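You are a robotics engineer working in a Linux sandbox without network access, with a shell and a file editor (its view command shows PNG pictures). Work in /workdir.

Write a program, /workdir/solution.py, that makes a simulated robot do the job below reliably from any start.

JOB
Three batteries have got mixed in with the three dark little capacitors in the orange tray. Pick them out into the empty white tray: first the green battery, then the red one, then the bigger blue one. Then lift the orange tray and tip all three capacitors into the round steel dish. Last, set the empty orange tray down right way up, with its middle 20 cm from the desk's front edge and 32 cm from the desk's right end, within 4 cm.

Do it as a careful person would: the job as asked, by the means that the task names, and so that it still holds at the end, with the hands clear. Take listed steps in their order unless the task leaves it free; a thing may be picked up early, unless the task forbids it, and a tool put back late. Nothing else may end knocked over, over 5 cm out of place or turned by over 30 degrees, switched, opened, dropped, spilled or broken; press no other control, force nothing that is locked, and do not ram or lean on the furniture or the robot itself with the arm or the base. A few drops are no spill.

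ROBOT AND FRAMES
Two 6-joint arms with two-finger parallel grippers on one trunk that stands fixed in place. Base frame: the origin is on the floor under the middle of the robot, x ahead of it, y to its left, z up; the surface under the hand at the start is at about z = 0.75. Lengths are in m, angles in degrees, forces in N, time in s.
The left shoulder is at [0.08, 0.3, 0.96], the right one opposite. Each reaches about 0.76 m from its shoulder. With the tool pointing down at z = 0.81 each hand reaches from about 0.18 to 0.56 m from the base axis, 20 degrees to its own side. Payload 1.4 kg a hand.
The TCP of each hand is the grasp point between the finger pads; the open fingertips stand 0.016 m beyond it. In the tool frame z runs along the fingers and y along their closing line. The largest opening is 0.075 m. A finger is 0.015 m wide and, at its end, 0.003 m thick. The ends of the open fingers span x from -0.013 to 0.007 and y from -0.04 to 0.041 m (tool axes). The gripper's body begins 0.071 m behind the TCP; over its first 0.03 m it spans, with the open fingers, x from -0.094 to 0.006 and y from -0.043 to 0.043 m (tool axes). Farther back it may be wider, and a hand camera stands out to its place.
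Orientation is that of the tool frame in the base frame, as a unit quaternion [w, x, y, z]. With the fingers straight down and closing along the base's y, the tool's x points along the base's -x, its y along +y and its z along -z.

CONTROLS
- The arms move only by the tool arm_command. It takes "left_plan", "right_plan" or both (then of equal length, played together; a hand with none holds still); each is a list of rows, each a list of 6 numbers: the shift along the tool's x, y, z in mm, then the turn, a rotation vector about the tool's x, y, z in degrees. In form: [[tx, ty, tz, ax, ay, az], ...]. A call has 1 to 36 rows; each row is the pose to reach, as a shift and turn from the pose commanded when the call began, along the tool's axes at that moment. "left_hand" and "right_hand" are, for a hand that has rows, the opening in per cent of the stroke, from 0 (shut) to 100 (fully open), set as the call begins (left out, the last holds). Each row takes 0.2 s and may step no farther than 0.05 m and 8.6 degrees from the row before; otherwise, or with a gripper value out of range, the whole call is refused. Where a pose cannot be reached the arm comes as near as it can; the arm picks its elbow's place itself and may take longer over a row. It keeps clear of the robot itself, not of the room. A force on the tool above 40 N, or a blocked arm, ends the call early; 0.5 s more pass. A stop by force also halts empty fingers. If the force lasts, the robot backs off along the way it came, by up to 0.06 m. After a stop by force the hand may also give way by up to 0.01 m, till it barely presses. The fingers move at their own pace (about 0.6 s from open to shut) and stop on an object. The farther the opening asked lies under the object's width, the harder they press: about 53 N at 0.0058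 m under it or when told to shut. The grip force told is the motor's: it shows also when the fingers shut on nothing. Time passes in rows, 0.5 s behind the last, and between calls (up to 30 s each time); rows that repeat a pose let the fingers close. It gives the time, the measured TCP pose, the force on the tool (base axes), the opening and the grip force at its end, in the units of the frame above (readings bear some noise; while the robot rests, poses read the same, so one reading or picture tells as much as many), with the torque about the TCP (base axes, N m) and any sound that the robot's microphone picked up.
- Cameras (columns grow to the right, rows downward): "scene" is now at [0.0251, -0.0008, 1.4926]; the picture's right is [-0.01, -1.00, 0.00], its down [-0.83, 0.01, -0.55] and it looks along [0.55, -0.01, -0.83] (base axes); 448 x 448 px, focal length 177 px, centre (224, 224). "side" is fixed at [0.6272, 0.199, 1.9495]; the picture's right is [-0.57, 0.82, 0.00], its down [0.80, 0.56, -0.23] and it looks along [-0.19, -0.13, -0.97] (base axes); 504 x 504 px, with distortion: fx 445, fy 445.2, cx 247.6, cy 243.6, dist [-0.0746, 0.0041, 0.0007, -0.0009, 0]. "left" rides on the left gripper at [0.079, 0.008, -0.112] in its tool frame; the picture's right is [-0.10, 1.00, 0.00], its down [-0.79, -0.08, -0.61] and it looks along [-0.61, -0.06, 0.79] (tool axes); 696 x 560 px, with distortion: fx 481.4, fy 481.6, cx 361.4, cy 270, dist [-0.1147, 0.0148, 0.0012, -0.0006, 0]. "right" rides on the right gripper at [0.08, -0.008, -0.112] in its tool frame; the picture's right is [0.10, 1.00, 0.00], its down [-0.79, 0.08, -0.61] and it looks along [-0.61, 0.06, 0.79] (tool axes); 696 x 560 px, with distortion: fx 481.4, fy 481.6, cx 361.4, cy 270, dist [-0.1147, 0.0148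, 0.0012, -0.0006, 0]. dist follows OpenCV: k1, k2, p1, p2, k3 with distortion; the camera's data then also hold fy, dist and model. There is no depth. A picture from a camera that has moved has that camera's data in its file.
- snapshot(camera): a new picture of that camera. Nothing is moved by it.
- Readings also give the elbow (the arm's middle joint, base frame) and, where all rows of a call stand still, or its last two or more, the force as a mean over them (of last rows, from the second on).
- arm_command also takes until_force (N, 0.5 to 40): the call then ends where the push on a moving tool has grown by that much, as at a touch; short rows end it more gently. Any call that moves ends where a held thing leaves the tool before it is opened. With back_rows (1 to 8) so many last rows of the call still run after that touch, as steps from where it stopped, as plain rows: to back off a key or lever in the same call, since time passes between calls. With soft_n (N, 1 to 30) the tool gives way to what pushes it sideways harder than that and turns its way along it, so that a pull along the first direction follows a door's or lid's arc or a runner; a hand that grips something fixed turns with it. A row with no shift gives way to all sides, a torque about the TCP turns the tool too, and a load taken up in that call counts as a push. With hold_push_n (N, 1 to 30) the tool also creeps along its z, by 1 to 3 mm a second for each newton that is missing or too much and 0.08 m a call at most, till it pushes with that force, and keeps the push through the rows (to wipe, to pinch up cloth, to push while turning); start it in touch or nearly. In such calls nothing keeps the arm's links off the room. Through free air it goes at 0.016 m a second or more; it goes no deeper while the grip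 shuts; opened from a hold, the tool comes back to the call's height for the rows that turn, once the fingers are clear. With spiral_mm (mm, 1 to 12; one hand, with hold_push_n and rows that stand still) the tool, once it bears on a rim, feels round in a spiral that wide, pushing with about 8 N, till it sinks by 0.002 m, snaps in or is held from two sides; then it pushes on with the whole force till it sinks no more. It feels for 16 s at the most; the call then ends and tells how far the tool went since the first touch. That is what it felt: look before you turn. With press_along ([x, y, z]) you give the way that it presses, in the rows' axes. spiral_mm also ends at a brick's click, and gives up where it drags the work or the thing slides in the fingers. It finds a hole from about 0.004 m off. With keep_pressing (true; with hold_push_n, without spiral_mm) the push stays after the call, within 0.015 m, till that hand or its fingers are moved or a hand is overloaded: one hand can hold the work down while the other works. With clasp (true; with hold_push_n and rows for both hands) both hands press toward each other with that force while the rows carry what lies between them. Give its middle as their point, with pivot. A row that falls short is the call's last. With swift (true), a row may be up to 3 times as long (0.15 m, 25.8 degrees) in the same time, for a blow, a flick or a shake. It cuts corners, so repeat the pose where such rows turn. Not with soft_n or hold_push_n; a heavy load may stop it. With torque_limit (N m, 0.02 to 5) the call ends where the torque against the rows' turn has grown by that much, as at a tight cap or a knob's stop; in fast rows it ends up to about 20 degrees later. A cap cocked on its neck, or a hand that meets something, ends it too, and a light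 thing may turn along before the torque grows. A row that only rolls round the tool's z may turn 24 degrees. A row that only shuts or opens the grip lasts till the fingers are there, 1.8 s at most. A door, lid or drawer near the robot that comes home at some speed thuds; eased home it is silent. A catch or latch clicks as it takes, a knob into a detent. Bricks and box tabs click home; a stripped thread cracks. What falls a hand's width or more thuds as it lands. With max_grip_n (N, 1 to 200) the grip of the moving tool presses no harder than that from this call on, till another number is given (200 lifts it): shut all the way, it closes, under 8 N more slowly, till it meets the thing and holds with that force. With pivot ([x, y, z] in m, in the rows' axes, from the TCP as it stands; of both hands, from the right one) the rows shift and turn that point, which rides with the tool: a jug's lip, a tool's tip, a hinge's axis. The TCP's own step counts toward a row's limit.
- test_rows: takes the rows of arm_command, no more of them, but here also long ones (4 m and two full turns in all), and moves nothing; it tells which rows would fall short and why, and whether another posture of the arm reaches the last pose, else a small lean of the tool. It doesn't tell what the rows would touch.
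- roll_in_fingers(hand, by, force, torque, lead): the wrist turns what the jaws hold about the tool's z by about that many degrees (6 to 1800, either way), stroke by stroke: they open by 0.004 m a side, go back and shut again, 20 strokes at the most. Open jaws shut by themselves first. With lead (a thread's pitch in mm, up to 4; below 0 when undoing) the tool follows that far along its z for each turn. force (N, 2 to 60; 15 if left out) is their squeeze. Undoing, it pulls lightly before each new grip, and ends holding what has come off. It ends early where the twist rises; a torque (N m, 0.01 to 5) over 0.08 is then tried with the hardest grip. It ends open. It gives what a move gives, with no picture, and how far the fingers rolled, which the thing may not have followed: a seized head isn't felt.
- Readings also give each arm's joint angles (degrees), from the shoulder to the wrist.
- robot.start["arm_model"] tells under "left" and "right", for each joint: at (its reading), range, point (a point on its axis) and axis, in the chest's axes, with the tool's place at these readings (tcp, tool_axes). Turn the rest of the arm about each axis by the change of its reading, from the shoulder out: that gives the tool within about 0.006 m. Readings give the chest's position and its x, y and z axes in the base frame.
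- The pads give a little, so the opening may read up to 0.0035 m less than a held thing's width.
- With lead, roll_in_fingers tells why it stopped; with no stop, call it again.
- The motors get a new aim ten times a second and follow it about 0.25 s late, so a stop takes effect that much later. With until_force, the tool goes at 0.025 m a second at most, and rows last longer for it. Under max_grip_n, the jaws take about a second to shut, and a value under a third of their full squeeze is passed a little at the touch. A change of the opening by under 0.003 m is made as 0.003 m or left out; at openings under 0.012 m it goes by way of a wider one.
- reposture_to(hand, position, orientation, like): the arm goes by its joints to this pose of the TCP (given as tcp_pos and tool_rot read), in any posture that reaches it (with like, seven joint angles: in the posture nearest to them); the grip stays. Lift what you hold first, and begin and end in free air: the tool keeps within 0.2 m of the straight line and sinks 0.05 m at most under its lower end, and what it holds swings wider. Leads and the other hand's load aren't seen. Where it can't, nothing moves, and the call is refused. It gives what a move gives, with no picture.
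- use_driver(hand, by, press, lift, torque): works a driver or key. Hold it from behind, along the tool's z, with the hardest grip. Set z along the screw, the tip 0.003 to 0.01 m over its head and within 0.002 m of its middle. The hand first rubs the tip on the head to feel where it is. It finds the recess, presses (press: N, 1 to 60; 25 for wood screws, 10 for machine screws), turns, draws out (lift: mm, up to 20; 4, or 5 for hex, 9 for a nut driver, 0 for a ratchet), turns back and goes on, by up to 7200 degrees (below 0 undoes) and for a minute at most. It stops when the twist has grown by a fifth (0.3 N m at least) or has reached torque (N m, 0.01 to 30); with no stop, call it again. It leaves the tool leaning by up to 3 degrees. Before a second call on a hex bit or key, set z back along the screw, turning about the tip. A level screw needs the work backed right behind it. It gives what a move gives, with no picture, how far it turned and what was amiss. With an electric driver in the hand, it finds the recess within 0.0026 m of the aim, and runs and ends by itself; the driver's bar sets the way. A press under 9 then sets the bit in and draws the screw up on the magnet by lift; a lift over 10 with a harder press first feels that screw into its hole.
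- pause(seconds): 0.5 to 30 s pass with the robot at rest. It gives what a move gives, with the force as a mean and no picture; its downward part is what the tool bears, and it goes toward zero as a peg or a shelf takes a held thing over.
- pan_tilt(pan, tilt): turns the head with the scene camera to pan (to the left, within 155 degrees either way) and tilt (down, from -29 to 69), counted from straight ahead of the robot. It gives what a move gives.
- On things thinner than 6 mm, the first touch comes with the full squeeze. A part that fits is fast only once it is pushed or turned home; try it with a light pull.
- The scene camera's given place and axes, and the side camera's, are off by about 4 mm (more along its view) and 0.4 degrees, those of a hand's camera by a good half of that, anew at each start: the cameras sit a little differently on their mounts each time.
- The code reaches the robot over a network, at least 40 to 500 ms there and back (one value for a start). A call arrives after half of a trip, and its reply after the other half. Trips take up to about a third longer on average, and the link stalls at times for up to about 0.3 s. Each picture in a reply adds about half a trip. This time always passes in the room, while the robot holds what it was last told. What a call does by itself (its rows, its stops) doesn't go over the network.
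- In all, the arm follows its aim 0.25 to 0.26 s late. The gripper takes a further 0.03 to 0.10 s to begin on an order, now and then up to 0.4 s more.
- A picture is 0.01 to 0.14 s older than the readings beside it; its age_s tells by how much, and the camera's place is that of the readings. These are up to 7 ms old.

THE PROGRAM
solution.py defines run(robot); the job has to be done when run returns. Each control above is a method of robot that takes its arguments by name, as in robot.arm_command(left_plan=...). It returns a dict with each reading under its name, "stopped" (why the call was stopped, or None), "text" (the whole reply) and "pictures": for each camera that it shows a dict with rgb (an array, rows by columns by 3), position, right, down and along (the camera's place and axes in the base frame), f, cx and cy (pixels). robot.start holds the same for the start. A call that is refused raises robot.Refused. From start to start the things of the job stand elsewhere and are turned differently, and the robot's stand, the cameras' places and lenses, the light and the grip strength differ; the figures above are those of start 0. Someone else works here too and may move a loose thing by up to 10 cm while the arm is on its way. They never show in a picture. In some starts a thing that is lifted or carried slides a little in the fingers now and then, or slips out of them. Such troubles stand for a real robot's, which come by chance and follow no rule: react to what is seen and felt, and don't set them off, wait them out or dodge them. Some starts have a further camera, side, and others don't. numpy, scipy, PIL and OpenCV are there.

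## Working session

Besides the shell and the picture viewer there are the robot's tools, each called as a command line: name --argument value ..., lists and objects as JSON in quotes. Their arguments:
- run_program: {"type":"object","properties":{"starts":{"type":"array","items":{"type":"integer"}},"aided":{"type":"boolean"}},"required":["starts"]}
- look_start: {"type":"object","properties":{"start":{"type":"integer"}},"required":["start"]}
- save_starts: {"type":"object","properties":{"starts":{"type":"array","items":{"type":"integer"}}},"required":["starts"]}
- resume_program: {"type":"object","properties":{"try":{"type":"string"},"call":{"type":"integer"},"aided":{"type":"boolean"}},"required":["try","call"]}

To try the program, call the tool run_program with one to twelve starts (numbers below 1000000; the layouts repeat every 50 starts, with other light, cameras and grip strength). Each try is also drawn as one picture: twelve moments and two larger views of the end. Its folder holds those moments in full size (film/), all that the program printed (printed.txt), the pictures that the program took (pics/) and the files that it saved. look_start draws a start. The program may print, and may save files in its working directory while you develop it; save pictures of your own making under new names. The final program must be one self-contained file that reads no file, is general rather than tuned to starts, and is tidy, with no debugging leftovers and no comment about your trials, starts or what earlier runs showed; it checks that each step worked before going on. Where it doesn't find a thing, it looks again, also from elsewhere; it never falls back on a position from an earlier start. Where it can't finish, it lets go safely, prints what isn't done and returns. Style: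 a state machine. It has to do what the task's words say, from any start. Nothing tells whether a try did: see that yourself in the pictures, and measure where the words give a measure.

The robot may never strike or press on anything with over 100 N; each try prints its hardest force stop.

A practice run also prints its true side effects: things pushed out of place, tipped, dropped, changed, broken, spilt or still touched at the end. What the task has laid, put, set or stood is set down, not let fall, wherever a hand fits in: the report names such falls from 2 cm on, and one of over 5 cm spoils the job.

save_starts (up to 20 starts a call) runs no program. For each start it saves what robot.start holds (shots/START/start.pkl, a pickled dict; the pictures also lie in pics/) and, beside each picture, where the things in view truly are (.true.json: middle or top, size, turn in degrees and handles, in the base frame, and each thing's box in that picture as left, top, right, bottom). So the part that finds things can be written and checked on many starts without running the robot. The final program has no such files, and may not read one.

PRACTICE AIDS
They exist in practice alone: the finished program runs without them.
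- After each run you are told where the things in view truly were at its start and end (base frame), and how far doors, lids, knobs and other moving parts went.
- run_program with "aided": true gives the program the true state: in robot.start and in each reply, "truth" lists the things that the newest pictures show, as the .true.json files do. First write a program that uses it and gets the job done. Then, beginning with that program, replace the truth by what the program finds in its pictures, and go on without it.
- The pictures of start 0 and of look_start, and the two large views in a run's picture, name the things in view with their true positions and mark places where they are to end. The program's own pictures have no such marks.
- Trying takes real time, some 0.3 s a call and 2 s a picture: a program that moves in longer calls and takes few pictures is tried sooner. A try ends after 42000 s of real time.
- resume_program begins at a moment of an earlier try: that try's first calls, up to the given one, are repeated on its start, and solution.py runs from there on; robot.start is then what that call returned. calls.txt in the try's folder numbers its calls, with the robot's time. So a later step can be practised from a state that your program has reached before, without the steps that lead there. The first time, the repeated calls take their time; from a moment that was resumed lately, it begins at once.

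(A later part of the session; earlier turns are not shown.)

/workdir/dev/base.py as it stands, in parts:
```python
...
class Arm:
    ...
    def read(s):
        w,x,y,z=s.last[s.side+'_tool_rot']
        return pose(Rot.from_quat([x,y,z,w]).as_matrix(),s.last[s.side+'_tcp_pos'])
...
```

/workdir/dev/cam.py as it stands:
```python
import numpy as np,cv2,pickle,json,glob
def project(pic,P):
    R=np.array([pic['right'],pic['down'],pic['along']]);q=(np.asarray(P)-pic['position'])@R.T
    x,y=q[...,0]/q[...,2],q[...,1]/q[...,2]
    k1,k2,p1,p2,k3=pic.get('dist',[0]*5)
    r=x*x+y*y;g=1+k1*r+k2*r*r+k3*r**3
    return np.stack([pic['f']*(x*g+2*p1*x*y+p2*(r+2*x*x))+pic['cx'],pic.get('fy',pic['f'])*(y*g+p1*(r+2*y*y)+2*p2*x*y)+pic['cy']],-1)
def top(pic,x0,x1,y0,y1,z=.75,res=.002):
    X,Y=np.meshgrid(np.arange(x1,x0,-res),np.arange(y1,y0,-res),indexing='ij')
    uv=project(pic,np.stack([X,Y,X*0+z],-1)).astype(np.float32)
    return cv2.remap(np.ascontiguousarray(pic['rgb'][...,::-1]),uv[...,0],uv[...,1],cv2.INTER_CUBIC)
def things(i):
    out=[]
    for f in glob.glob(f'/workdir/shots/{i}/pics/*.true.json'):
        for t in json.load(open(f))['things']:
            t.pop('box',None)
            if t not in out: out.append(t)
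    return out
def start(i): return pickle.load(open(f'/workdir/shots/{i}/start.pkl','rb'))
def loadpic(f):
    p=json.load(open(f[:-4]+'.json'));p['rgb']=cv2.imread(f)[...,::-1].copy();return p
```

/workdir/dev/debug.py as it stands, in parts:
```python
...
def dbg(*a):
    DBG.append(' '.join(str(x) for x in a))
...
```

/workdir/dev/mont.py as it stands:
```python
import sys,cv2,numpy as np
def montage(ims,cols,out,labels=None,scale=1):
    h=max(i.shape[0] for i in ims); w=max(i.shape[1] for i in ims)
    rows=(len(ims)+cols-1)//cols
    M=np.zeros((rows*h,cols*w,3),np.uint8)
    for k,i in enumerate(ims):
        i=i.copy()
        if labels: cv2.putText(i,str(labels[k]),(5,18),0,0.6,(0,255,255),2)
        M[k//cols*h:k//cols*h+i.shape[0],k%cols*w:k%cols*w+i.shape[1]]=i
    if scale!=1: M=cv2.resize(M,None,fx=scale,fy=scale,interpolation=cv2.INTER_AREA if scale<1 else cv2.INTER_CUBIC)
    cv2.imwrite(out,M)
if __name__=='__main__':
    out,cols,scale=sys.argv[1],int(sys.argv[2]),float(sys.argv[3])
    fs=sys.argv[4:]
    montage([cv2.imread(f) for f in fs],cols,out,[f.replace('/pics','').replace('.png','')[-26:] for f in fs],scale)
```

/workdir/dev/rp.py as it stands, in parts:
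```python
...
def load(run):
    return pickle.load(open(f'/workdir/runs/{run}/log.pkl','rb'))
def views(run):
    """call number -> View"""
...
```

```bash
cd /workdir && cat src/p7*.py dev/debug.py dev/rp.py dev/lib.py
```

```text
# ---------------------------------------------------------------- the job

class Job:
    """The state machine. Each state does one step, checks it and returns the next state."""

    def __init__(self, robot):
        self.robot = robot
        self.left, self.right = Arm(robot, "left"), Arm(robot, "right")
        self.arm = self.left
        self.room = None
        self.sorted = {}
        self.battery = None
        self.hold = None
        self.poured = False

    def head_view(self):
        return View(self.robot.snapshot(camera="scene")["pictures"]["scene"])

    def use(self, arm):
        if arm is not self.arm:
            self.arm.travel(self.room, self.arm.rest, step=0.04)
        self.arm = arm

    def sight(self, view, vessel):
        arm = self.arm
        sighting = find_vessel(view, vessel, self.room.places[vessel], arm.errors)
        dbg("   sight", vessel.name, sighting and f"{sighting.level[:2,3]*1e3} yaw {yaw_of(sighting.level):.1f} s{sighting.score:.2f} d{sighting.doubt*1e3:.1f} e{sighting.errors*(1,1,1e3)}"); dbg_truth(self.robot, {ORANGE:'capacitor tray',WHITE:'battery tray',DISH:'steel parts dish'}[vessel])  #D
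        if sighting is None:
            return None
        half_turn = abs(wrap(yaw_of(sighting.level) - yaw_of(self.room.places[vessel]))) > 90
        self.room.places[vessel] = sighting.level @ pose(rotation=turn((0, 0, 180 * half_turn)))
        if sighting.doubt > 0.005:
            return None
        if sighting.score > 0.85:
            arm.errors = sighting.errors
        return sighting

    def inspect(self, vessel, **options):
        for _ in range(3):
            view = self.arm.look_at(self.room, self.room.places[vessel][:3, 3], **options)
            sighting = self.sight(view, vessel)
            if sighting:
                return view, sighting
        raise Trouble(f"the {vessel.name} is not found")

    def survey(self):
        for arm in (self.left, self.right):
            arm.move(arm.rest)
        view = self.head_view()
        self.room = Room(view, find_desk(view))
        dbg("room", self.room.goal[:2, 3] * 1e3, {v.name: p[:2, 3] * 1e3 for v, p in self.room.places.items()})  #D
        self.inspect(WHITE)
        return self.pick_battery

    def battery_grip(self, frame):
        choices = np.array(list(itertools.product((0, 180), (15, 20, 25, 30, 35, 40))))
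        tools = [frame @ grip_pose((0, 0, 0), yaw, lean) for yaw, lean in choices]
        return self.arm.easiest(self.room, tools, abs(choices[:, 1] - 22) / 60)

    def pick_battery(self):
        arm, room = self.arm, self.room
        self.battery = battery = next(each for each in BATTERIES if each not in self.sorted)
        dbg("PICK", battery.name)  #D
        view, sighting = self.inspect(ORANGE)
        frame = find_battery(view, battery, sighting.drift, room)
        for _ in range(3):
            if frame is None:
                raise Trouble(f"the {battery.name} battery is not found")
            dbg("   battery", frame[:3, 3] * 1e3, yaw_of(frame))  #D
            hover = shifted(self.battery_grip(frame), z=0.028)
            arm.travel(room, hover, wanted=0.02, opening=battery.diameter + 0.02)
            view = arm.look()
            self.sight(view, ORANGE)
            before, frame = frame, find_battery(view, battery, arm.drift, room)
            if frame is not None and norm(frame[:3, 3] - before[:3, 3]) < 0.012:
                break
        dbg("   battery", frame[:3, 3] * 1e3, yaw_of(frame)); dbg_truth(self.robot, 'small battery', 'aa battery')  #D
        grip = self.battery_grip(frame)
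        self.hold = inv(frame) @ grip
        arm.touch_down(grip)
        arm.set_fingers(0)
        if abs(arm.opening - battery.diameter) > 0.004:
            raise Trouble("missed")
        arm.rise(0.048)
        return self.place_battery

    def slot(self):
        tray = self.room.places[WHITE]
        yaw = yaw_of(self.arm.aim @ inv(self.hold))
        tools, costs = [], []
        offset = (0.03, 0.0, -0.03)[BATTERIES.index(self.battery)]
        for swerve, ahead in itertools.product((-30, -15, 0, 15, 30), (-0.02, -0.01, 0)):
            frame = pose(tray[:3, 3] + (ahead, offset, TRAY_FLOOR), turn((0, 0, yaw + swerve)))
            tools.append(frame @ self.hold)
            costs.append(abs(swerve) / 50 + abs(ahead + 0.01) * 10)
        return self.arm.easiest(self.room, tools, np.array(costs))

    def place_battery(self):
        arm, room = self.arm, self.room
        for _ in range(3):
            before = room.places[WHITE]
            arm.travel(room, shifted(self.slot(), z=0.042), wanted=0.022)
            self.sight(arm.look(), WHITE)
            if norm((room.places[WHITE] - before)[:2, 3]) < 0.012:
                break
        arm.touch_down(self.slot())
        arm.set_fingers(self.battery.diameter + 0.012)
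        arm.rise(0.045)
        self.sorted[self.battery] = None
        return self.pick_battery if len(self.sorted) < 3 else self.check_batteries

    def check_batteries(self):
        view, sighting = self.inspect(WHITE)
        for battery in BATTERIES:
            frame = find_battery(view, battery, sighting.drift, self.room)
            dbg("   check", battery.name, frame is not None and (frame[:3, 3] * 1e3, round(yaw_of(frame))))  #D
        return self.take_tray

    def best_grip(self, arm, grips, worth_of):
        """The worth and the pose of the first good grip on the tray, or else of the best."""
        room, best = self.room.without(ORANGE), (-1.0, None)
        for grip, comfort in zip(grips, ease_to_take(arm.linkage, room, self.room.places[ORANGE] @ grips)):
            if comfort > max(best[0], 0.15):
                worth = min(comfort, worth_of(arm.linkage, room, grip)[0])
                best = max(best, (worth, grip), key=lambda entry: entry[0])
                if worth > (0.95 if self.poured else 0.6):
                    break
        return best

    def take_tray(self):
        room = self.room
        dbg("TAKE TRAY")  #D
        grips, plan = (CARRY_GRIPS, plan_put_away) if self.poured else (POUR_GRIPS, plan_pour)
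        self.use(self.right if self.poured else self.left)
        arm = self.arm
        self.inspect(DISH)
        self.inspect(ORANGE)
        for _ in range(3):
            worth, grip = self.best_grip(arm, grips, plan)
            dbg("   grip", worth, grip[:3, 3] * 1e3, grip[:3, 2] * 10)  #D
            before = room.places[ORANGE]
            arm.travel(room, shifted(before @ grip, z=0.035), opening=0.026)
            if self.sight(arm.look(), ORANGE) and norm((room.places[ORANGE] - before)[:2, 3]) < 0.012:
                break
        arm.touch_down(room.places[ORANGE] @ grip)
        arm.set_fingers(0)
        del room.places[ORANGE]
        arm.rise(0.05)
        self.hold = find_held_tray(arm.look(), grip)
        dbg_truth(self.robot, 'capacitor tray')  #D
        return self.set_tray_down if self.poured else self.pour

    def pour(self):
        arm, room = self.arm, self.room
        dbg("POUR")  #D
        self.head_view()  #D
        worth, tools = plan_pour(arm.linkage, room, self.hold)
        dbg("   pour", worth, len(tools))  #D
        level = arm.aim
        arm.travel(room, tools[0], tray_load(self.hold), step=0.015, sweep=4)
        self.head_view(); dbg_truth(self.robot, 'capacitor tray', 'capacitor')  #D
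        find_held_tray(arm.look(), self.hold)  #D
        for tool in tools[1:]:  #D
            arm.move(tool, sweep=2)  #D
            arm.look(); dbg_truth(self.robot, 'capacitor tray', 'capacitor')  #D
        arm.move(*tools[::-1])
        self.poured = True
        return self.set_tray_down

    def set_tray_down(self):
        arm, room = self.arm, self.room
        dbg("SET DOWN")  #D
        worth, spot = plan_put_away(arm.linkage, room, self.hold)
        if worth < 0:
            other = self.right if arm is self.left else self.left
            worth, spot = plan_hand_over(arm.linkage, other.linkage, room, self.hold)
        dbg("   spot", worth, spot[:2, 3] * 1e3, yaw_of(spot))  #D
        arm.travel(room, shifted(spot @ self.hold, z=0.035), tray_load(self.hold), step=0.02, sweep=6)
        self.hold = find_held_tray(arm.look(), self.hold)
        arm.touch_down(spot @ self.hold)
        arm.set_fingers(0.02)
        arm.rise(0.05)
        room.places[ORANGE] = spot
        return self.check_tray

    def check_tray(self):
        arm, room = self.arm, self.room
        dbg("CHECK TRAY")  #D
        yaw = bearing(arm.aim[:3, 1]) - 90
        self.inspect(ORANGE, yaw=yaw, lean=-20)
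        if arm is self.left:  #D
            self.inspect(DISH, yaw=yaw - 20, lean=-20)  #D
            dbg_truth(self.robot, 'capacitor')  #D
        if norm((room.places[ORANGE] - room.goal)[:2, 3]) > 0.03:
            return self.take_tray
        return self.finish

    def finish(self):
        self.arm.travel(self.room, self.arm.rest, step=0.04)
        view = self.head_view()
        room = Room(view, find_desk(view))
        print("off goal", (room.places[ORANGE] - room.goal)[:2, 3] * 1e3)


def run(robot):
    job = Job(robot)
    state = job.survey
    while state:
        try:
            state = state()
        except Trouble as trouble:
            print("Not done:", trouble)
            job.arm.look(); job.head_view()
            return


import pickle, time
np.set_printoptions(precision=1, suppress=True, linewidth=200)
DBG = []
CALLS = []
def dbg(*a):
    DBG.append(' '.join(str(x) for x in a))
def dbg_move(arm, n):
    r, t = arm.reply, arm.tool
    dbg(f"  #{len(CALLS)} {arm.side[0]} n{n} t{r['clock']} aim{arm.aim[:3,3]*1e3} lag{(t[:3,3]-arm.aim[:3,3])*1e3} {turn_vector(t[:3,:3]@arm.aim[:3,:3].T)} w{arm.opening*1e3:.1f} F{np.array(r[arm.side+'_wrist_force'])} m{arm.linkage.margin(arm.aim):.0f}", r['stopped'] or '')
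class Recorder:
    def __init__(s, robot):
        s.r = robot; s.start = robot.start; s.Refused = robot.Refused; s.truth = robot.start.get('truth')
    def __getattr__(s, name):
        def call(**kw):
            reply = getattr(s.r, name)(**kw)
            CALLS.append((name, kw, reply))
            if reply.get('truth'): s.truth = reply['truth']
            if name == 'snapshot': dbg(f"  #{len(CALLS)} snap", kw['camera'])
            return reply
        return call
def dbg_truth(robot, *names):
    for t in robot.truth or []:
        if t['name'] in names: dbg('    TRUE', t['name'], np.array(t['centre'])*1e3, t['yaw'], t['tilt'])
def dbg_save(robot):
    open('dbg.txt', 'w').write('\n'.join(DBG) + '\n')
    pickle.dump((robot.start, CALLS), open('log.pkl', 'wb'))
_run = run
def run(robot):
    robot = Recorder(robot)
    try:
        (globals().get('experiment') or _run)(robot)
    finally:
        dbg_save(robot)
from lib import *
def load(run):
    return pickle.load(open(f'/workdir/runs/{run}/log.pkl','rb'))
def views(run):
    """call number -> View"""
    st,calls=load(run);last=st;out={}
    for i,(name,kw,r) in enumerate(calls,1):
        if name=='snapshot':
            c=kw['camera'];p=r['pictures'][c]
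            out[i]=(lambda p=p,c=c,last=last:View(p) if c in('scene','side') else View(p,tool(last,c),last[c+'_grip_width']))
        elif 'left_tcp_pos' in r: last=r
    return out
def truth_at(run,i):
    return load(run)[1][i-1][2].get('truth')
import sys,pickle,glob,time
exec(''.join(open(f).read() for f in sorted(glob.glob('/workdir/src/p*.py'))))
from mont import montage
from fing import tool
from cam import things,start,loadpic
np.set_printoptions(precision=1,suppress=True,linewidth=200)
NM={ORANGE:'capacitor tray',WHITE:'battery tray',DISH:'steel parts dish'}
def true_place(st,ves):
    t=[t for t in things(st) if t['name']==NM[ves]][0]
    return on_desk(*t['centre'][:2],t['yaw']+90*(ves is ORANGE))
def draw(v,sg=()):
    im=v.rgb[...,::-1].copy()
    for ves,fr in sg:
        for z in (0,ves.height): cv2.polylines(im,[(v.project(apply(fr,ves.ring(z)))*16).astype(np.int32)],True,(0,255,0),1,cv2.LINE_AA,4)
    return im
```

```bash
cd /workdir && ls runs | tail -20 && ls runs/010_start10 && cat runs/010_start10/dbg.txt | cut -c1-170 | head -120
```

```text
005_start6
006_start0
007_start0
007_start6
008_start0
008_start6
009_start1
009_start2
009_start3
009_start6
010_start10
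010_start11
010_start12
010_start2
010_start4
010_start5
010_start6
010_start7
010_start8
010_start9
calls.txt
dbg.txt
film
film.png
log.pkl
pics
printed.txt
solution.py
  #1 l n10 t2.8 aim[220. 460. 940.] lag[-0.5  0.1 -1.6] [-0.2  0.5 -0. ] w74.9 F[4.4 1.9 0.1] m22 
  #2 r n10 t5.6 aim[ 220. -460.  940.] lag[ 0.2  0.  -3.2] [0.3 0.5 0. ] w74.9 F[ 0.   0.3 -0.5] m22 
  #3 snap scene
room [ 556.2 -226. ] {'orange tray': array([524.9, 158.4]), 'white tray': array([517.8, 436.9]), 'steel dish': array([461.8, -28.2])}
  #4 l n10 t10.0 aim[465.2 429.2 872.6] lag[-4.5  1.2  3.8] [ 0.2 -0.1  0.6] w74.9 F[-8.2 -2.   0. ] m34 
  #5 snap left
   sight white tray [515.4 425.9] yaw 30.7 s0.99 d2.5 e[ 1.4  0.9 -2. ]
    TRUE battery tray [512. 426. 758.] -148.0 0
PICK green
  #6 l n10 t13.6 aim[472.4 166.2 870.7] lag[-1.  -0.3  1.4] [-0.3 -0.1 -0.4] w74.9 F[-4.3  1.6 -0.4] m33 
  #7 snap left
   sight orange tray [528.2 146.5] yaw -0.8 s0.99 d1.7 e[ 1.7  1.8 -0.8]
    TRUE capacitor tray [520. 150. 760.] -90.0 0
   battery [510.5 186.4 754. ] -0.817741159688156
  #8 l n4 t16.1 aim[504.5 186.5 798.3] lag[ 2.5 -2.1  7.7] [-0.4 -0.6 -0.8] w30.4 F[0.3 0.  1.3] m59 
  #9 snap left
   sight orange tray [527.2 149.4] yaw 179.4 s0.99 d0.6 e[ 1.3  1.  -2. ]
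    TRUE capacitor tray [520. 150. 760.] -90.0 0
   battery [510.7 189.3 754. ] -0.5537818835149986
    TRUE small battery [505. 190. 759.] 0.0 0
    TRUE small battery [505. 150. 759.] 0.0 0
    TRUE aa battery [505. 110. 761.] 0.0 0
  #10 l n5 t18.8 aim[504.1 190.2 777.3] lag[ 3.1 -2.8  7.5] [-0.6 -0.8 -0.4] w30.4 F[-0.5 -0.4  2. ] m61 
  #11 l n5 t20.6 aim[501.  192.9 755.8] lag[ 3.6 -3.6 13.6] [-0.6 -1.1 -0.5] w30.4 F[-1.5 -0.3  4.9] m62 
  #12 l n2 t21.8 aim[501.  192.9 771.4] lag[ 3.1 -3.2 -1. ] [-0.6 -1.  -0.4] w30.4 F[-1.9  0.3 -1.2] m60 
   miss [-0.  -0.5  1.1]
  #13 l n4 t23.7 aim[501.  192.9 771.4] lag[ 2.4 -1.4 -1.1] [-0.3 -0.6 -0.3] w8.9 F[ 1.1 -0.2 -0.4] m60 
  #14 l n5 t25.5 aim[501.  192.9 819.4] lag[-4.5  0.2 -9. ] [ 0.1  1.1 -0.2] w8.9 F[-0.3 -0.2 -3.3] m52 
  #15 l n10 t28.5 aim[499.4 455.9 811.1] lag[1.1 0.1 4. ] [ 0.6 -0.1  0.3] w8.9 F[ 1.7  0.2 -0.5] m55 
  #16 snap left
   sight white tray [516.5 428.2] yaw 30.8 s0.99 d2.3 e[ 1.2  1.1 -2. ]
    TRUE battery tray [512. 426. 758.] -148.0 0
  #17 l n6 t31.3 aim[499.6 459.2 777.1] lag[2.7 0.  5.7] [-0.2 -0.5 -0. ] w8.9 F[-0.3 -0.8  1.3] m58 
  #18 l n5 t33.1 aim[496.9 459.2 757.5] lag[ 3.7  0.2 12.6] [-0.1 -1.   0. ] w8.9 F[-0.2  0.7  5.6] m59 
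  #19 l n2 t34.4 aim[496.9 459.2 772.1] lag[ 3.2  0.  -1.3] [-0.1 -1.   0. ] w8.9 F[ 0.   0.3 -1. ] m58 
   miss [0.5 0.  1.7]
  #20 l n4 t36.2 aim[496.9 459.2 772.1] lag[ 1.  -0.8 -1.4] [-0.3 -0.3  0. ] w22.8 F[-1.7 -0.5 -0.6] m58 
  #21 l n5 t38.0 aim[496.9 459.2 817.1] lag[-3.3 -2.5 -8.3] [-0.8  0.9  0.1] w22.8 F[ 1.   0.  -2.9] m52 
PICK red
  #22 l n12 t41.5 aim[474.7 157.7 870.6] lag[-1.6 -0.4  1.5] [-0.4 -0.2 -0.3] w74.9 F[-6.8  3.5 -1.1] m32 
  #23 snap left
   sight orange tray [527.5 139.2] yaw -0.1 s0.94 d1.8 e[ 1.5  1.8 -1.1]
    TRUE capacitor tray [519. 143. 760.] -89.0 0
   battery [508.7 130.9 754. ] -1.5556560762329892
  #24 l n4 t44.0 aim[502.7 131.  798. ] lag[2.5 0.2 7.1] [-0.3 -0.7 -0. ] w30.0 F[0.7 0.2 2.4] m55 
  #25 snap left
   sight orange tray [525.4 138.4] yaw 0.2 s0.97 d0.7 e[ 1.5  0.6 -1.1]
    TRUE capacitor tray [519. 143. 760.] -89.0 0
   battery [508.3 130.4 754. ] -1.2081828130107817
    TRUE small battery [502. 450. 759.] 0.0 60
    TRUE small battery [504. 135. 759.] 0.0 95
    TRUE aa battery [505.  77. 761.] 1.0 149
  #26 l n4 t46.4 aim[501.9 131.4 778. ] lag[-0.6  1.5  4.3] [-0.1  0.1  0.1] w30.0 F[-2.   1.7  1.5] m55 
  #27 l n5 t48.3 aim[502.6 129.9 759. ] lag[ 1.9  1.5 11.4] [-0.4 -0.2  0.1] w30.0 F[-2.3  1.6  3.6] m55 
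  #28 l n2 t49.5 aim[502.6 129.9 772.4] lag[-0.7  2.6 -1.3] [-0.1  0.5  0.1] w30.0 F[-2.8  2.5 -0.8] m55 
   miss [-0.   1.1  1.1]
  #29 l n4 t51.4 aim[502.6 129.9 772.4] lag[-0.1  2.1 -1.3] [-0.1  0.2  0.1] w8.9 F[-0.3  1.1 -1.1] m55 
  #30 l n5 t53.2 aim[502.6 129.9 820.4] lag[-3.4  2.5 -9.3] [ 0.3  1.  -0. ] w8.9 F[-0.3  0.3 -1.8] m50 
  #31 l n11 t56.4 aim[500.5 428.3 812. ] lag[-1.   0.4  3.5] [ 0.6 -0.2  0.1] w8.9 F[-4.8 -2.3 -0.3] m56 
  #32 snap left
   sight white tray [516.4 427.1] yaw 31.0 s0.98 d1.3 e[ 1.5  1.  -1.5]
    TRUE battery tray [512. 426. 758.] -148.0 0
  #33 l n6 t59.1 aim[499.6 428.4 777.6] lag[1.1 0.5 6.6] [-0.  -0.5 -0. ] w8.9 F[-1.4 -0.2  1.7] m61 
  #34 l n5 t60.9 aim[498.6 427.9 757. ] lag[ 3.   0.8 12.6] [ 0.1 -1.   0. ] w8.9 F[ 0.8 -0.1  4.2] m62 
  #35 l n2 t62.2 aim[498.6 427.9 771.6] lag[ 2.3  0.7 -1.5] [-0.  -0.9 -0. ] w8.9 F[-1.  0.  0.] m61 
   miss [1.3 0.2 0.5]
  #36 l n4 t64.0 aim[498.6 427.9 771.6] lag[ 0.8  0.3 -1.5] [-0.1 -0.4 -0. ] w22.8 F[-1.9 -0.1 -0.7] m61 
  #37 l n5 t65.9 aim[498.6 427.9 816.6] lag[-4.9 -1.  -7.8] [-0.6  1.1  0. ] w22.8 F[ 0.  -0.4 -2.2] m54 
PICK blue
  #38 l n12 t69.2 aim[473.  147.3 871.2] lag[-0.  -0.7  3. ] [-0.4 -0.1 -0.4] w74.6 F[-7.6  2.3 -0.8] m32 
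  #39 snap left
   sight orange tray [527.8 139.5] yaw 179.9 s0.94 d1.7 e[ 1.4  1.7 -0.9]
    TRUE capacitor tray [519. 143. 760.] -89.0 0
   battery [521.1  71.7 754. ] -2.696451557798389
  #40 l n5 t71.9 aim[515.2  72.  798.2] lag[-3.7  2.8  3.9] [-0.4  0.4 -0.3] w34.7 F[-5.4  3.1  0.2] m40 
  #41 snap left
   sight orange tray [526.  138.4] yaw 0.0 s0.99 d1.2 e[ 1.4  0.8 -0. ]
    TRUE capacitor tray [519. 143. 760.] -89.0 0
   battery [521.2  72.  754. ] 0.7198392874443009
    TRUE small battery [501. 452. 759.] 0.0 53
    TRUE small battery [501. 431. 759.] 0.0 71
    TRUE aa battery [505.  77. 761.] 1.0 149
  #42 l n4 t74.2 aim[514.8  72.7 779. ] lag[1.4 0.7 6.8] [-0.4 -0.2 -0.3] w34.7 F[-0.7  1.   1.6] m38 
  #43 l n5 t76.1 aim[513.3  71.9 758.2] lag[ 2.4 -0.4 13. ] [-0.5 -0.7 -0.2] w34.7 F[-0.5  0.7  3.5] m39 
  #44 l n2 t77.3 aim[513.3  71.9 773.2] lag[ 2.6 -0.1 -1.4] [-0.5 -0.7 -0.2] w34.7 F[ 0.3  0.4 -0.4] m38 
   miss [ 1.1 -0.9  0.8]
  #45 l n4 t83.8 aim[513.3  71.9 773.2] lag[0.7 1.7 0.7] [-0.  -0.  -0.2] w15.8 F[-2.9  2.9 -0.6] m38 
  #46 l n5 t85.6 aim[513.3  71.9 821.2] lag[ -3.5   4.4 -13.3] [ 0.8  1.6 -0.2] w15.8 F[ 2.4 -0.8 -2.8] m34 
  #47 l n12 t89.0 aim[500.4 397.  813.1] lag[-3.7 -1.8 -0.9] [-0.2  0.8  0.4] w15.8 F[-2.7 -1.3 -0.4] m58 
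  #48 snap left
   sight white tray None
    TRUE battery tray [511. 428. 758.] -148.0 0
  #49 l n6 t91.7 aim[499.8 398.  779.1] lag[-0.   0.3 10.5] [-0.1 -0.4  0.3] w15.8 F[-1.4  0.3  4.2] m63 
  #50 l n5 t93.5 aim[499.9 397.7 756.1] lag[ 1.1  1.1 29.2] [ 0.2 -0.8  0.7] w15.8 F[-7.1 -0.4 12.7] m65 
  #51 l n2 t94.8 aim[499.9 397.7 787.3] lag[0.1 2.3 0.8] [ 0.3 -0.4  0.3] w15.8 F[-2.6 -1.5  0.1] m61 
   miss [ 0.2  2.  17. ]
  #52 l n4 t96.6 aim[499.9 397.7 787.3] lag[-0.7  1.4  1.4] [ 0.4 -0.1  0.2] w26.7 F[-3.4 -1.3 -0.2] m61 
  #53 l n5 t98.5 aim[499.9 397.7 832.3] lag[-3.6  0.3 -7.1] [0.  1.  0.2] w26.7 F[-0.3 -0.7 -2.1] m53 
  #54 l n3 t100.0 aim[463.8 419.9 872.6] lag[-3.  -0.6 -6.5] [-0.4  0.9 -0.4] w74.9 F[-0.7 -1.3 -1.4] m34 
  #55 snap left
   sight white tray None
    TRUE battery tray [511. 428. 758.] -148.0 0
  #56 l n2 t101.9 aim[463.8 419.9 872.6] lag[-2.9 -0.5 -6.3] [-0.4  0.9 -0.4] w74.9 F[-0.5 -1.3 -2.2] m34 
  #57 snap left
   sight white tray None
    TRUE battery tray [511. 428. 758.] -148.0 0
  #58 l n2 t103.9 aim[463.8 419.9 872.6] lag[-2.8 -0.4 -6.2] [-0.4  0.8 -0.4] w74.9 F[ 0.6  0.4 -2.3] m34 
  #59 snap left
   sight white tray None
    TRUE battery tray [511. 428. 758.] -148.0 0
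  #60 snap left
  #61 snap scene
```

```bash
cd /workdir && for r in runs/010_start{2,4,5,6,7,8,9,11,12}; do echo == $r; cat $r/printed.txt | head -8; grep -E "PICK|TAKE|POUR|SET DOWN|CHECK|TRUE (capacitor tray|battery tray|steel)" $r/dbg.txt | awk '{$1=$1};1' | sed 's/TRUE //; s/capacitor tray/O/; s/battery tray/W/; s/steel parts dish/D/' | awk '!/^[OWD] /{printf "%s | ",$0;next} {k=$1; if(last[k]!=$0){printf "%s; ",$0; last[k]=$0}}' | cut -c1-900; echo; done
```

```text
== runs/010_start2
off goal [2.6 5.8]
W [570. 383. 758.] 28.0 0; PICK green | O [570. 150. 760.] -90.0 0; PICK red | W [570. 385. 758.] 28.0 0; PICK blue | O [570. 151. 760.] -90.0 0; TAKE TRAY | D [563. -29. 771.] 99.0 0; O [570. 156. 760.] -90.0 0; O [563. 156. 796.] -91.0 3; POUR | O [591. -54. 880.] -156.0 78; O [578. -54. 860.] -136.0 87; O [569. -49. 858.] -112.0 98; O [563. -43. 857.] -95.0 106; O [558. -38. 857.] -84.0 113; O [554. -34. 855.] -79.0 118; O [553. -31. 856.] -75.0 124; SET DOWN | CHECK TRAY | O [527. 141. 760.] -93.0 0; TAKE TRAY | O [519. 137. 790.] -93.0 3; SET DOWN | CHECK TRAY | O [ 603. -230. 760.] -88.0 0; 

== runs/010_start4
Not done: missed
W [521. 380. 758.] -18.0 0; PICK green | O [520. 100. 760.] -90.0 0; PICK red | O [520. 92. 760.] -89.0 0; W [520. 381. 758.] -18.0 0; PICK blue | O [520. 93. 760.] -90.0 0; 

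== runs/010_start5
Traceback (most recent call last):
  File "solution.py", line 1155, in run
    (globals().get('experiment') or _run)(robot)
    ~~~~~~~~~~~~~~~~~~~~~~~~~~~~~~~~~~~~~^^^^^^^
W [525. 345. 758.] 164.0 0; PICK green | O [520. 100. 760.] -90.0 0; PICK red | O [520. 91. 760.] -89.0 0; PICK blue | 

== runs/010_start6
Not done: the left arm was stopped: it fell short
W [555. 314. 758.] -138.0 0; PICK green | O [570. 100. 760.] -90.0 0; PICK red | O [570. 93. 760.] -89.0 0; PICK blue | O [571. 87. 760.] -88.0 0; TAKE TRAY | D [647. -95. 771.] -20.0 0; O [567. 83. 760.] -87.0 0; O [555. 85. 793.] -87.0 4; POUR | O [ 685. -100. 896.] -94.0 80; O [ 673. -107. 894.] -69.0 90; O [ 660. -109. 882.] -42.0 99; O [ 649. -114. 875.] -26.0 106; O [ 642. -119. 873.] -17.0 113; O [ 636. -124. 869.] -13.0 118; 

== runs/010_start7
Not done: missed
W [465. 476. 758.] 154.0 0; PICK green | O [470. 200. 760.] -90.0 0; PICK red | O [470. 193. 760.] -89.0 0; 

== runs/010_start8
off goal [13.8  5.6]
W [557. 422. 758.] -161.0 0; PICK green | O [570. 200. 760.] -90.0 0; PICK red | PICK blue | O [569. 200. 760.] -90.0 0; TAKE TRAY | D [492. 8. 771.] -108.0 0; O [557. 199. 798.] -90.0 2; POUR | O [505. -18. 895.] -158.0 83; O [485. -14. 877.] -137.0 92; O [477. -2. 881.] -116.0 101; O [471. 8. 881.] -100.0 109; O [465. 15. 878.] -93.0 116; O [461. 22. 877.] -89.0 121; SET DOWN | CHECK TRAY | O [499. 188. 760.] -94.0 0; TAKE TRAY | O [493. 180. 784.] -95.0 5; SET DOWN | CHECK TRAY | O [ 612. -182. 760.] -88.0 0; 

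== runs/010_start9
Not done: missed
W [476. 402. 758.] 164.0 0; PICK green | O [470. 150. 760.] -90.0 0; PICK red | O [470. 141. 760.] -89.0 0; 

== runs/010_start11
Not done: the white tray is not found
W [503. 352. 758.] 112.0 0; PICK green | O [520. 150. 760.] -90.0 0; PICK red | O [520. 142. 760.] -89.0 0; PICK blue | O [519. 142. 760.] -89.0 0; 

== runs/010_start12
off goal [ 9.8 -3.5]
W [452. 475. 758.] 83.0 0; PICK green | O [470. 200. 760.] -90.0 0; PICK red | O [470. 199. 760.] -90.0 0; PICK blue | O [470. 201. 760.] -90.0 0; W [451. 474. 758.] 83.0 0; TAKE TRAY | D [418. 18. 771.] -171.0 0; O [470. 210. 760.] -90.0 0; O [464. 210. 799.] -90.0 3; POUR | O [430. -15. 903.] -170.0 79; O [415. -6. 885.] -148.0 88; O [408. 5. 890.] -125.0 99; O [402. 14. 889.] -109.0 107; O [394. 26. 886.] -109.0 114; O [394. 32. 887.] -103.0 119; SET DOWN | CHECK TRAY | O [459. 208. 760.] -90.0 0; TAKE TRAY | O [454. 197. 790.] -90.0 3; SET DOWN | CHECK TRAY | O [ 509. -188. 760.] -91.0 0; 
```

```bash
cd /workdir && tail -32 runs/010_start6/dbg.txt | cut -c1-170; cat dev/fing.py
```

```text
    TRUE capacitor [ 684. -118.  836.] -94.0 80
    TRUE capacitor [ 671. -100.  820.] -64.0 80
  #73 snap left
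   held 0.96 [ 0.6 -2.2 -0.3] [2.  0.4 1.4]
  #74 l n6 t129.0 aim[654.2 -94.  975.1] lag[0.9 0.1 1.3] [0.3 0.9 0. ] w2.2 F[0.3 0.3 0.6] m26 
  #75 snap left
    TRUE capacitor tray [ 673. -107.  894.] -69.0 90
    TRUE capacitor [662. -79. 833.] -69.0 90
    TRUE capacitor [ 670. -102.  817.] -68.0 90
  #76 l n6 t131.5 aim[ 627.7 -105.   964.8] lag[ 2.5  3.3 -3.5] [0.7 1.3 0.4] w2.2 F[-3.6  3.2  1.7] m21 
  #77 snap left
    TRUE capacitor tray [ 660. -109.  882.] -42.0 99
    TRUE capacitor [658. -77. 821.] -42.0 99
    TRUE capacitor [668. -98. 806.] -71.0 99
  #78 l n5 t133.9 aim[ 607.  -113.6  958.9] lag[ 3.4  2.3 -6.8] [0.7 2.  0.7] w2.2 F[-1.2  2.3  2. ] m13 
  #79 snap left
    TRUE capacitor tray [ 649. -114.  875.] -26.0 106
    TRUE capacitor [654. -79. 817.] -26.0 106
    TRUE capacitor [666. -99. 801.] -73.0 106
  #80 l n5 t136.3 aim[ 589.7 -120.8  951.3] lag[ 5.4  1.9 -6.3] [0.7 1.8 0.8] w2.2 F[-4.8  5.7  3.6] m7 
  #81 snap left
    TRUE capacitor tray [ 642. -119.  873.] -17.0 113
    TRUE capacitor [ 634. -148.  769.] -7.0 135
    TRUE capacitor [638. -69. 770.] -103.0 135
  #82 l n4 t138.5 aim[ 577.9 -125.6  944.5] lag[ 6.   0.8 -7. ] [0.4 1.8 0.6] w2.2 F[-4.2  6.1  3.6] m5 
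  #83 snap left
    TRUE capacitor tray [ 636. -124.  869.] -13.0 118
    TRUE capacitor [ 634. -148.  769.] -7.0 135
    TRUE capacitor [638. -69. 770.] -103.0 135
  #84 l n8 t141.5 aim[680.8 -83.  980.4] lag[ -2.5  -1.  -30.4] [1.9 2.  0.2] w2.2 F[-1.9 -0.2 -2.9] m20 
  #85 snap left
  #86 snap scene
from cam import *; from mont import montage
from scipy.spatial.transform import Rotation as Rot
np.set_printoptions(precision=4,suppress=True,linewidth=200)
def tool(r,side):
    w,x,y,z=r[side+'_tool_rot'];T=np.eye(4);T[:3,:3]=Rot.from_quat([x,y,z,w]).as_matrix();T[:3,3]=r[side+'_tcp_pos'];return T
def camT(p):
    T=np.eye(4);T[:3,:3]=np.array([p['right'],p['down'],p['along']]).T;T[:3,3]=p['position'];return T
def ray(p,uv):
    K=np.array([[p['f'],0,p['cx']],[0,p['fy'],p['cy']],[0,0,1]])
    n=cv2.undistortPoints(np.array(uv,float).reshape(-1,1,2),K,np.array(p['dist'],float)).reshape(-1,2);return np.c_[n,np.ones(len(n))]
if __name__=='__main__':
  for side in ('left','right'):
    out=[];Ms=[]
    for i in range(60):
        s=start(i);p=s['pictures'][side];M=np.linalg.inv(tool(s,side))@camT(p);Ms.append(M)
        g=cv2.GaussianBlur(p['rgb'].max(2),(0,0),.8)
        r=[]
        for x0,x1 in ((190,280),(450,540)):
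            w=g[165:260,x0:x1];m=w<0.5*(np.median(w[:10])+np.percentile(w,8))
            n,lab=cv2.connectedComponents(m.astype(np.uint8));k=np.bincount(lab[-1][lab[-1]>0]).argmax()
            ys,xs=np.nonzero(lab==k);t=ys.min();r+=[xs[ys<=t+3].mean()+x0,t+165]
        out.append(r)
    out=np.array(out);Ms=np.array(Ms);print(side,np.median(out,0),1.48*np.median(abs(out-np.median(out,0)),0));print(Ms.mean(0),Ms.std(0).max())
    if side=='right':
        ok=(abs(out-np.median(out,0))<25).all(1);print(ok.sum(),out[ok].std(0),np.std(out[ok,2]-out[ok,0]),np.std(out[ok,3]-out[ok,1]))
    M=Ms.mean(0)
    for uv,y in ((np.median(out,0)[:2],-.039),(np.median(out,0)[2:],.039)):
        d=M[:3,:3]@ray(p,[uv])[0];print('tip',M[:3,3]+d*(y-M[1,3])/d[1], M[:3,3]+d*(0.016-M[2,3])/d[2])
  p=start(0)['pictures']['left'];M=np.linalg.inv(tool(start(0),'left'))@camT(p)
  for a,b in (((199,250),(335,250)),((40,398),(224,387)),((26,429),(220,424))):
    d1,d2=ray(p,[a,b])@M[:3,:3].T
    t=np.linalg.lstsq(np.c_[d1,-d2],[0,-.0375,0],rcond=None)[0];print(M[:3,3]+d2*t[1])
```

```bash
cd /workdir && awk '/PICK blue/,/TAKE TRAY/' runs/010_start6/dbg.txt | cut -c1-150; echo; awk '/PICK red/,0' runs/010_start7/dbg.txt | cut -c1-150; cat runs/010_start6/calls.txt | head -5
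```

```text
PICK blue
  #38 l n9 t67.3 aim[498.6 105.7 858.8] lag[-0.2 -1.3  5.8] [-0.5 -0.6 -0.4] w74.9 F[ 1.3 -0.5  1.5] m45 
  #39 snap left
   sight orange tray [573.   86.3] yaw 1.6 s0.99 d1.2 e[-2.1  1.5 -3.1]
    TRUE capacitor tray [571.  87. 760.] -88.0 0
   battery [568.8  52.9 754. ] -2.5996862986994875
  #40 l n5 t70.0 aim[562.   53.2 795.9] lag[1.4 0.6 5.1] [-0.5 -0.4 -0.1] w34.9 F[-3.3  2.   0.5] m23 
  #41 snap left
   sight orange tray [571.3  84.1] yaw 1.8 s0.96 d0.9 e[-1.6  0.9 -3.6]
    TRUE capacitor tray [571.  87. 760.] -88.0 0
   battery [574.5 127.6 754. ] -41.28647862130857
  #42 l n8 t73.3 aim[570.  131.5 795.4] lag[ 1.4 -0.6  6. ] [ 0.2 -1.   0.1] w34.9 F[-4.   0.2  1.1] m25 
  #43 snap left
   sight orange tray [571.   86.3] yaw 1.9 s0.99 d0.5 e[-2.   1.  -4.4]
    TRUE capacitor tray [571.  87. 760.] -88.0 0
   battery [575.4 126.4 754. ] -46.167347441834714
    TRUE small battery [547. 335. 759.] 1.0 30
    TRUE small battery [548. 311. 759.] 1.0 65
    TRUE aa battery [575. 127. 761.] 134.0 178
  #44 l n5 t75.8 aim[570.8 129.7 774.7] lag[ 2.9 -1.4  9.6] [ 0.2 -1.2  0.4] w34.9 F[ 0.1 -0.4  2.2] m24 
  #45 l n5 t77.6 aim[567.8 131.  751.7] lag[ 4.1 -2.2 19.6] [ 0.1 -1.5 -0. ] w34.9 F[-3.5  0.6  5.4] m24 
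  #46 l n2 t78.9 aim[567.8 131.  773.3] lag[ 2.8 -2.  -0.7] [ 0.1 -1.1  0.1] w34.9 F[-2.8 -0.5 -0.5] m23 
   miss [-0.2 -0.7  5.9]
  #47 l n4 t80.8 aim[567.8 131.  773.3] lag[ 2.7 -1.2 -0.6] [ 0.  -1.1  0.1] w13.4 F[ 3.6 -0.6  0.3] m23 
  #48 l n5 t82.7 aim[567.8 131.  821.3] lag[ -3.5   1.1 -12. ] [0.7 0.8 0.1] w13.1 F[ 1.8 -1.5 -1.1] m17 
  #49 l n7 t85.0 aim[542.  289.5 808.7] lag[-4.1  1.2 -8.4] [0.3 1.2 0.1] w13.1 F[ 0.3  0.6 -1.2] m46 
  #50 snap left
   sight white tray [555.  315.3] yaw 41.9 s0.98 d1.5 e[-2.1  0.1 -2. ]
    TRUE battery tray [555. 314. 758.] -138.0 0
  #51 l n6 t87.7 aim[540.8 288.6 777.2] lag[ 2.  -0.4  4.8] [ 0.5 -0.5 -0. ] w13.1 F[-0.5  0.   2.5] m49 
  #52 l n5 t89.6 aim[538.8 288.9 758.2] lag[ 3.7 -0.4 15.1] [ 0.3 -0.9  0.1] w13.1 F[-3.1 -0.5  4.6] m50 
  #53 l n2 t90.9 aim[538.8 288.9 775.3] lag[ 2.  -1.  -1.1] [ 0.2 -0.5 -0.1] w13.1 F[ 1.4 -0.5 -0.8] m50 
   miss [-0.  -0.7  5. ]
  #54 l n4 t92.7 aim[538.8 288.9 775.3] lag[ 1.7 -1.  -1. ] [ 0.3 -0.5  0.1] w26.2 F[ 2.6 -0.1  0.3] m50 
  #55 l n5 t94.6 aim[538.8 288.9 820.3] lag[ -3.7  -0.5 -10.1] [0.3 1.2 0.1] w26.2 F[-0.4 -0.4 -2.2] m43 
  #56 l n9 t97.3 aim[501.9 314.5 870.7] lag[-3.1 -3.1 -7.4] [-0.   0.8 -0.4] w74.9 F[-0.6 -0.5 -2.4] m31 
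  #57 snap left
   sight white tray [554.3 316.6] yaw 42.3 s1.00 d3.1 e[-1.7 -0.2 -2.3]
    TRUE battery tray [555. 314. 758.] -138.0 0
   check green (array([543.9, 337. , 754. ]), 2)
   check red (array([545.5, 315.1, 754. ]), -2)
   check blue (array([539.3, 285.9, 754. ]), -45)
TAKE TRAY

PICK red
  #22 l n13 t40.3 aim[426.  207.6 874.7] lag[-0.8  2.1  2.9] [-0.5 -0.2  0.1] w74.7 F[-4.3  1.7 -1. ] m39 
  #23 snap left
   sight orange tray [478.5 195.1] yaw 5.9 s0.99 d1.8 e[-1.2  1.9  1.1]
    TRUE capacitor tray [470. 193. 760.] -89.0 0
   battery [462.1 170.7 754. ] 4.722302148875426
  #24 l n4 t42.6 aim[456.1 170.2 800.2] lag[ 3.3 -0.3  7. ] [-0.4 -0.5 -0.4] w30.1 F[-0.7  0.5  1.1] m63 
  #25 snap left
   sight orange tray [472.7 190.6] yaw 6.0 s0.95 d0.8 e[-1.7  0.3  0.5]
    TRUE capacitor tray [470. 193. 760.] -89.0 0
   battery [457.5 167.4 754. ] 5.946870435877836
    TRUE small battery [460. 496. 759.] 1.0 97
    TRUE small battery [455. 172. 759.] 1.0 121
    TRUE aa battery [455. 155. 761.] 1.0 13
  #26 l n5 t45.1 aim[451.4 165.7 779.8] lag[2.8 1.2 5.9] [ 0.2 -0.6  0.2] w30.1 F[0.4 0.  1.7] m67 
  #27 l n5 t47.0 aim[448.5 164.5 759.9] lag[ 5.7 -1.3 10.8] [-0.4 -1.2  0. ] w30.1 F[-0.8  1.1  5.3] m69 
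  #28 l n2 t48.2 aim[448.5 164.5 772.7] lag[ 4.8 -0.7 -1.1] [-0.2 -0.9  0.1] w30.1 F[ 0.3  0.1 -2.2] m68 
   miss [ 1.9 -1.9 -0.2]
  #29 l n4 t54.6 aim[448.5 164.5 772.7] lag[ 3.5  0.  -0.9] [-0.1 -0.5  0.2] w22.5 F[ 2.3 -0.2 -1.3] m68 
  #30 snap left
  #31 snap scene
1 2.7 s arm_command
2 5.6 s arm_command
3 5.9 s snapshot
4 10.3 s arm_command
5 10.6 s snapshot
```

```bash
cd /workdir && cat > /tmp/m1.py <<'E'
import sys; sys.path.insert(0,'/workdir/dev')
from rp import *
ims=[]
for run,k in (('010_start10',41),('010_start7',25),('010_start5',-1),('010_start4',41)):
    vs=views(run); ks=sorted(vs); 
    k=ks[-1] if k<0 else min(ks,key=lambda x:abs(x-k))
    ims.append(vs[k]().rgb[...,::-1])
cv2.imwrite('/tmp/a.png',np.vstack([np.hstack(ims[:2]),np.hstack(ims[2:])]))
E
python3 /tmp/m1.py
```

```text
(no output)
```

View /tmp/a.png

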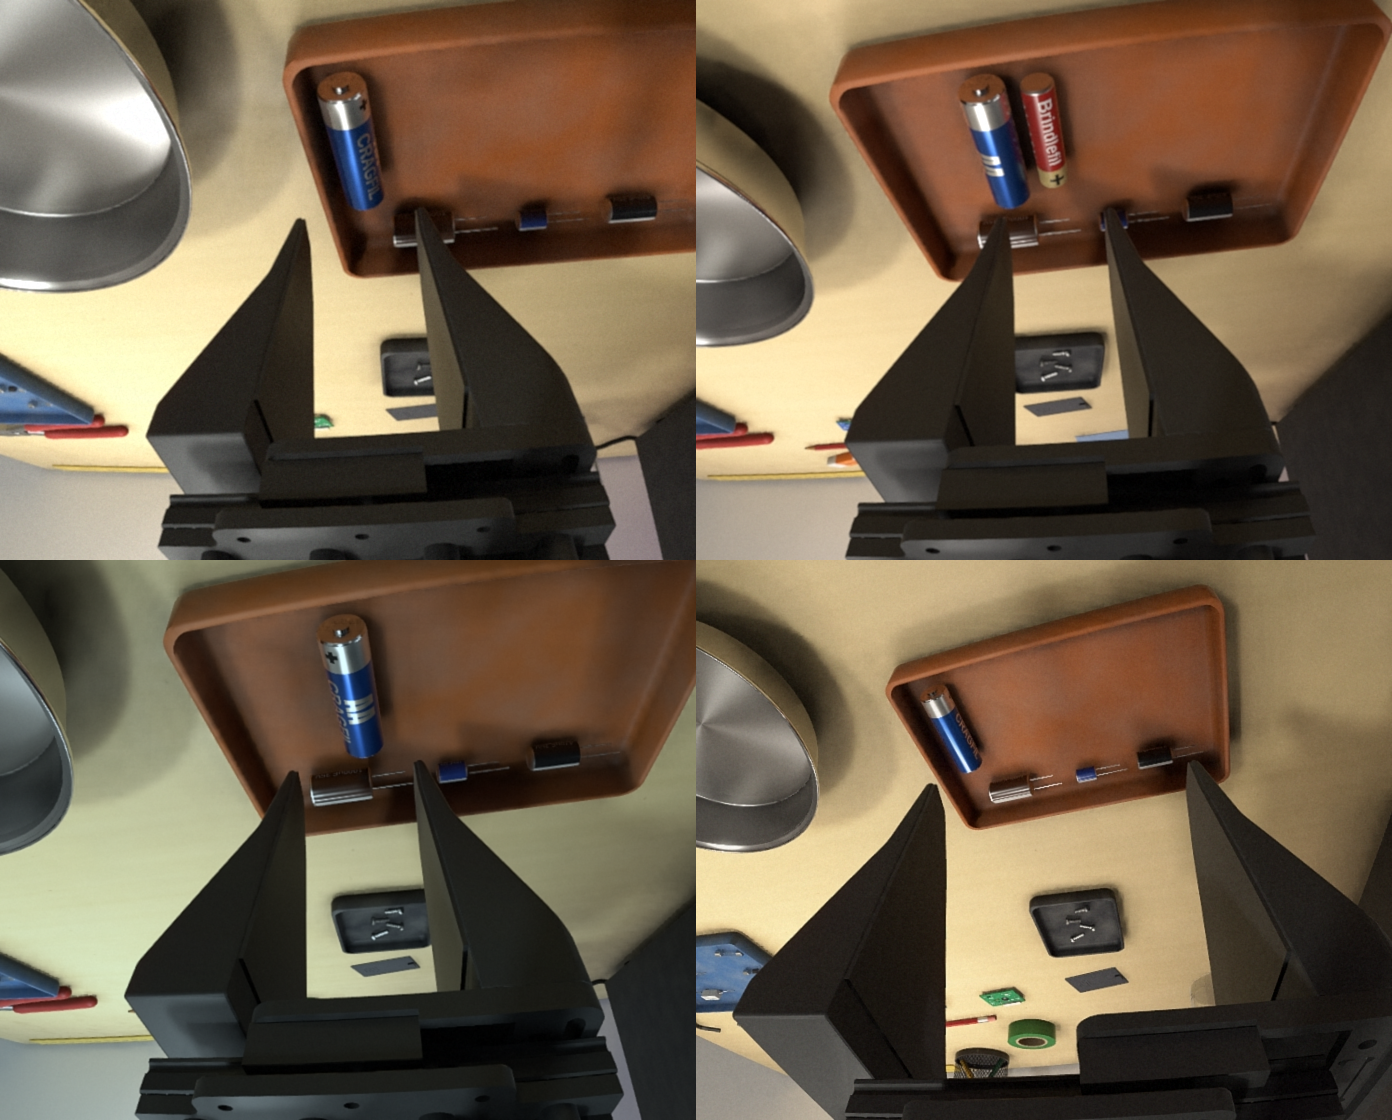

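```bash
cd /workdir && awk '/PICK blue/,0' runs/010_start5/dbg.txt | cut -c1-150; python3 - <<'E'
import sys; sys.path.insert(0,'/workdir/dev')
from rp import *
st,calls=load('010_start5')
for t in calls[-1][2]['truth']: print(t['name'],t['centre'],t.get('size'),t['yaw'],t['tilt'])
print(calls[-2][2]['text'])
E
```

```text
PICK blue
  #38 l n11 t57.4 aim[467.7  98.7 874.6] lag[0.8 0.4 2.7] [-0.5 -0.1 -0.3] w74.9 F[-9.2  5.7 -1.8] m28 
  #39 snap left
   sight orange tray [521.4  89.5] yaw 2.3 s0.98 d1.7 e[-1.8  1.7  1.8]
    TRUE capacitor tray [520.  91. 760.] -89.0 0
   battery [515.8  55.8 754. ] -0.0036060025394416394
  #40 l n5 t59.3 aim[509.8  55.8 800.9] lag[1.3 1.  3.3] [-0.1  0.2 -0.2] w34.9 F[-2.8  2.8  0.4] m37 
  #41 snap left
   sight orange tray [518.2  86.7] yaw 2.3 s0.96 d1.1 e[-1.7  0.6  1.1]
    TRUE capacitor tray [520.  91. 760.] -89.0 0
   battery [503.1  53.1 754. ] -13.16037189482715
  #42 l n4 t61.1 aim[497.3  54.4 800.2] lag[ 0.7  3.5 -6.2] [0.4 0.7 0.3] w34.9 F[ 4.5 -3.4 -1.1] m44 
  #43 snap left
   sight orange tray [517.6  87. ] yaw 2.5 s0.98 d1.0 e[-1.7  0.7  1.9]
    TRUE capacitor tray [520.  91. 760.] -89.0 0
   battery [515.3  54.  754. ] -0.03269775736650899
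  #44 l n5 t63.2 aim[509.3  54.  801. ] lag[ 1.1 -0.   3.9] [-0.4 -0.1 -0.5] w34.9 F[-6.6  3.6  0.7] m37 
  #45 snap left
   sight orange tray [518.   87.7] yaw 2.5 s0.96 d1.1 e[-1.7  0.5  1.1]
    TRUE capacitor tray [520.  91. 760.] -89.0 0
small battery [0.513, 0.372, 0.759] [0.044, 0.01, 0.01] 0.0 60
battery tray [0.525, 0.345, 0.758] [0.13, 0.15, 0.016] 164.0 0
small battery [0.518, 0.342, 0.759] [0.044, 0.01, 0.01] -3.0 60
aa battery [0.506, 0.059, 0.761] [0.05, 0.014, 0.015] 1.0 59
capacitor tray [0.52, 0.091, 0.76] [0.16, 0.11, 0.02] -89.0 0
steel parts dish [0.453, -0.087, 0.771] [0.15, 0.146, 0.042] 82.0 0
capacitor [0.555, 0.143, 0.759] [0.038, 0.009, 0.009] -89.0 0
capacitor [0.558, 0.101, 0.758] [0.03, 0.007, 0.007] -89.0 0
capacitor [0.556, 0.055, 0.76] [0.043, 0.012, 0.012] -89.0 0Traceback (most recent call last):
  File "<stdin>", line 4, in <module>
KeyError: 'centre'
```

```bash
cd /workdir/dev && python3 fing.py | head -4; cat > /tmp/m2.py <<'E'
import sys,re; sys.path.insert(0,'/workdir/dev')
from rp import *
ims=[]
for run in ('009_start1','009_start3','010_start2','010_start6','010_start8','010_start12'):
    txt=open(f'/workdir/runs/{run}/dbg.txt').read().split('POUR')[1]
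    ks=[int(k) for k in re.findall(r'#(\d+) snap scene',txt)][:2]
    vs=views(run)
    for k in ks:
        ims.append(cv2.resize(vs[k]().rgb[130:270,150:310,::-1],None,fx=2,fy=2,interpolation=cv2.INTER_CUBIC))
cv2.imwrite('/tmp/a.png',np.vstack([np.hstack(ims[i:i+4]) for i in (0,4,8)]))
E
python3 /tmp/m2.py
```

```text
left [231.3612 217.     488.9667 195.    ] [11.2234  6.66    5.3144  5.92  ]
[[-0.0977 -0.7873 -0.6088  0.0795]
 [ 0.9952 -0.0773 -0.0598  0.0076]
 [ 0.     -0.6117  0.7911 -0.1125]
```

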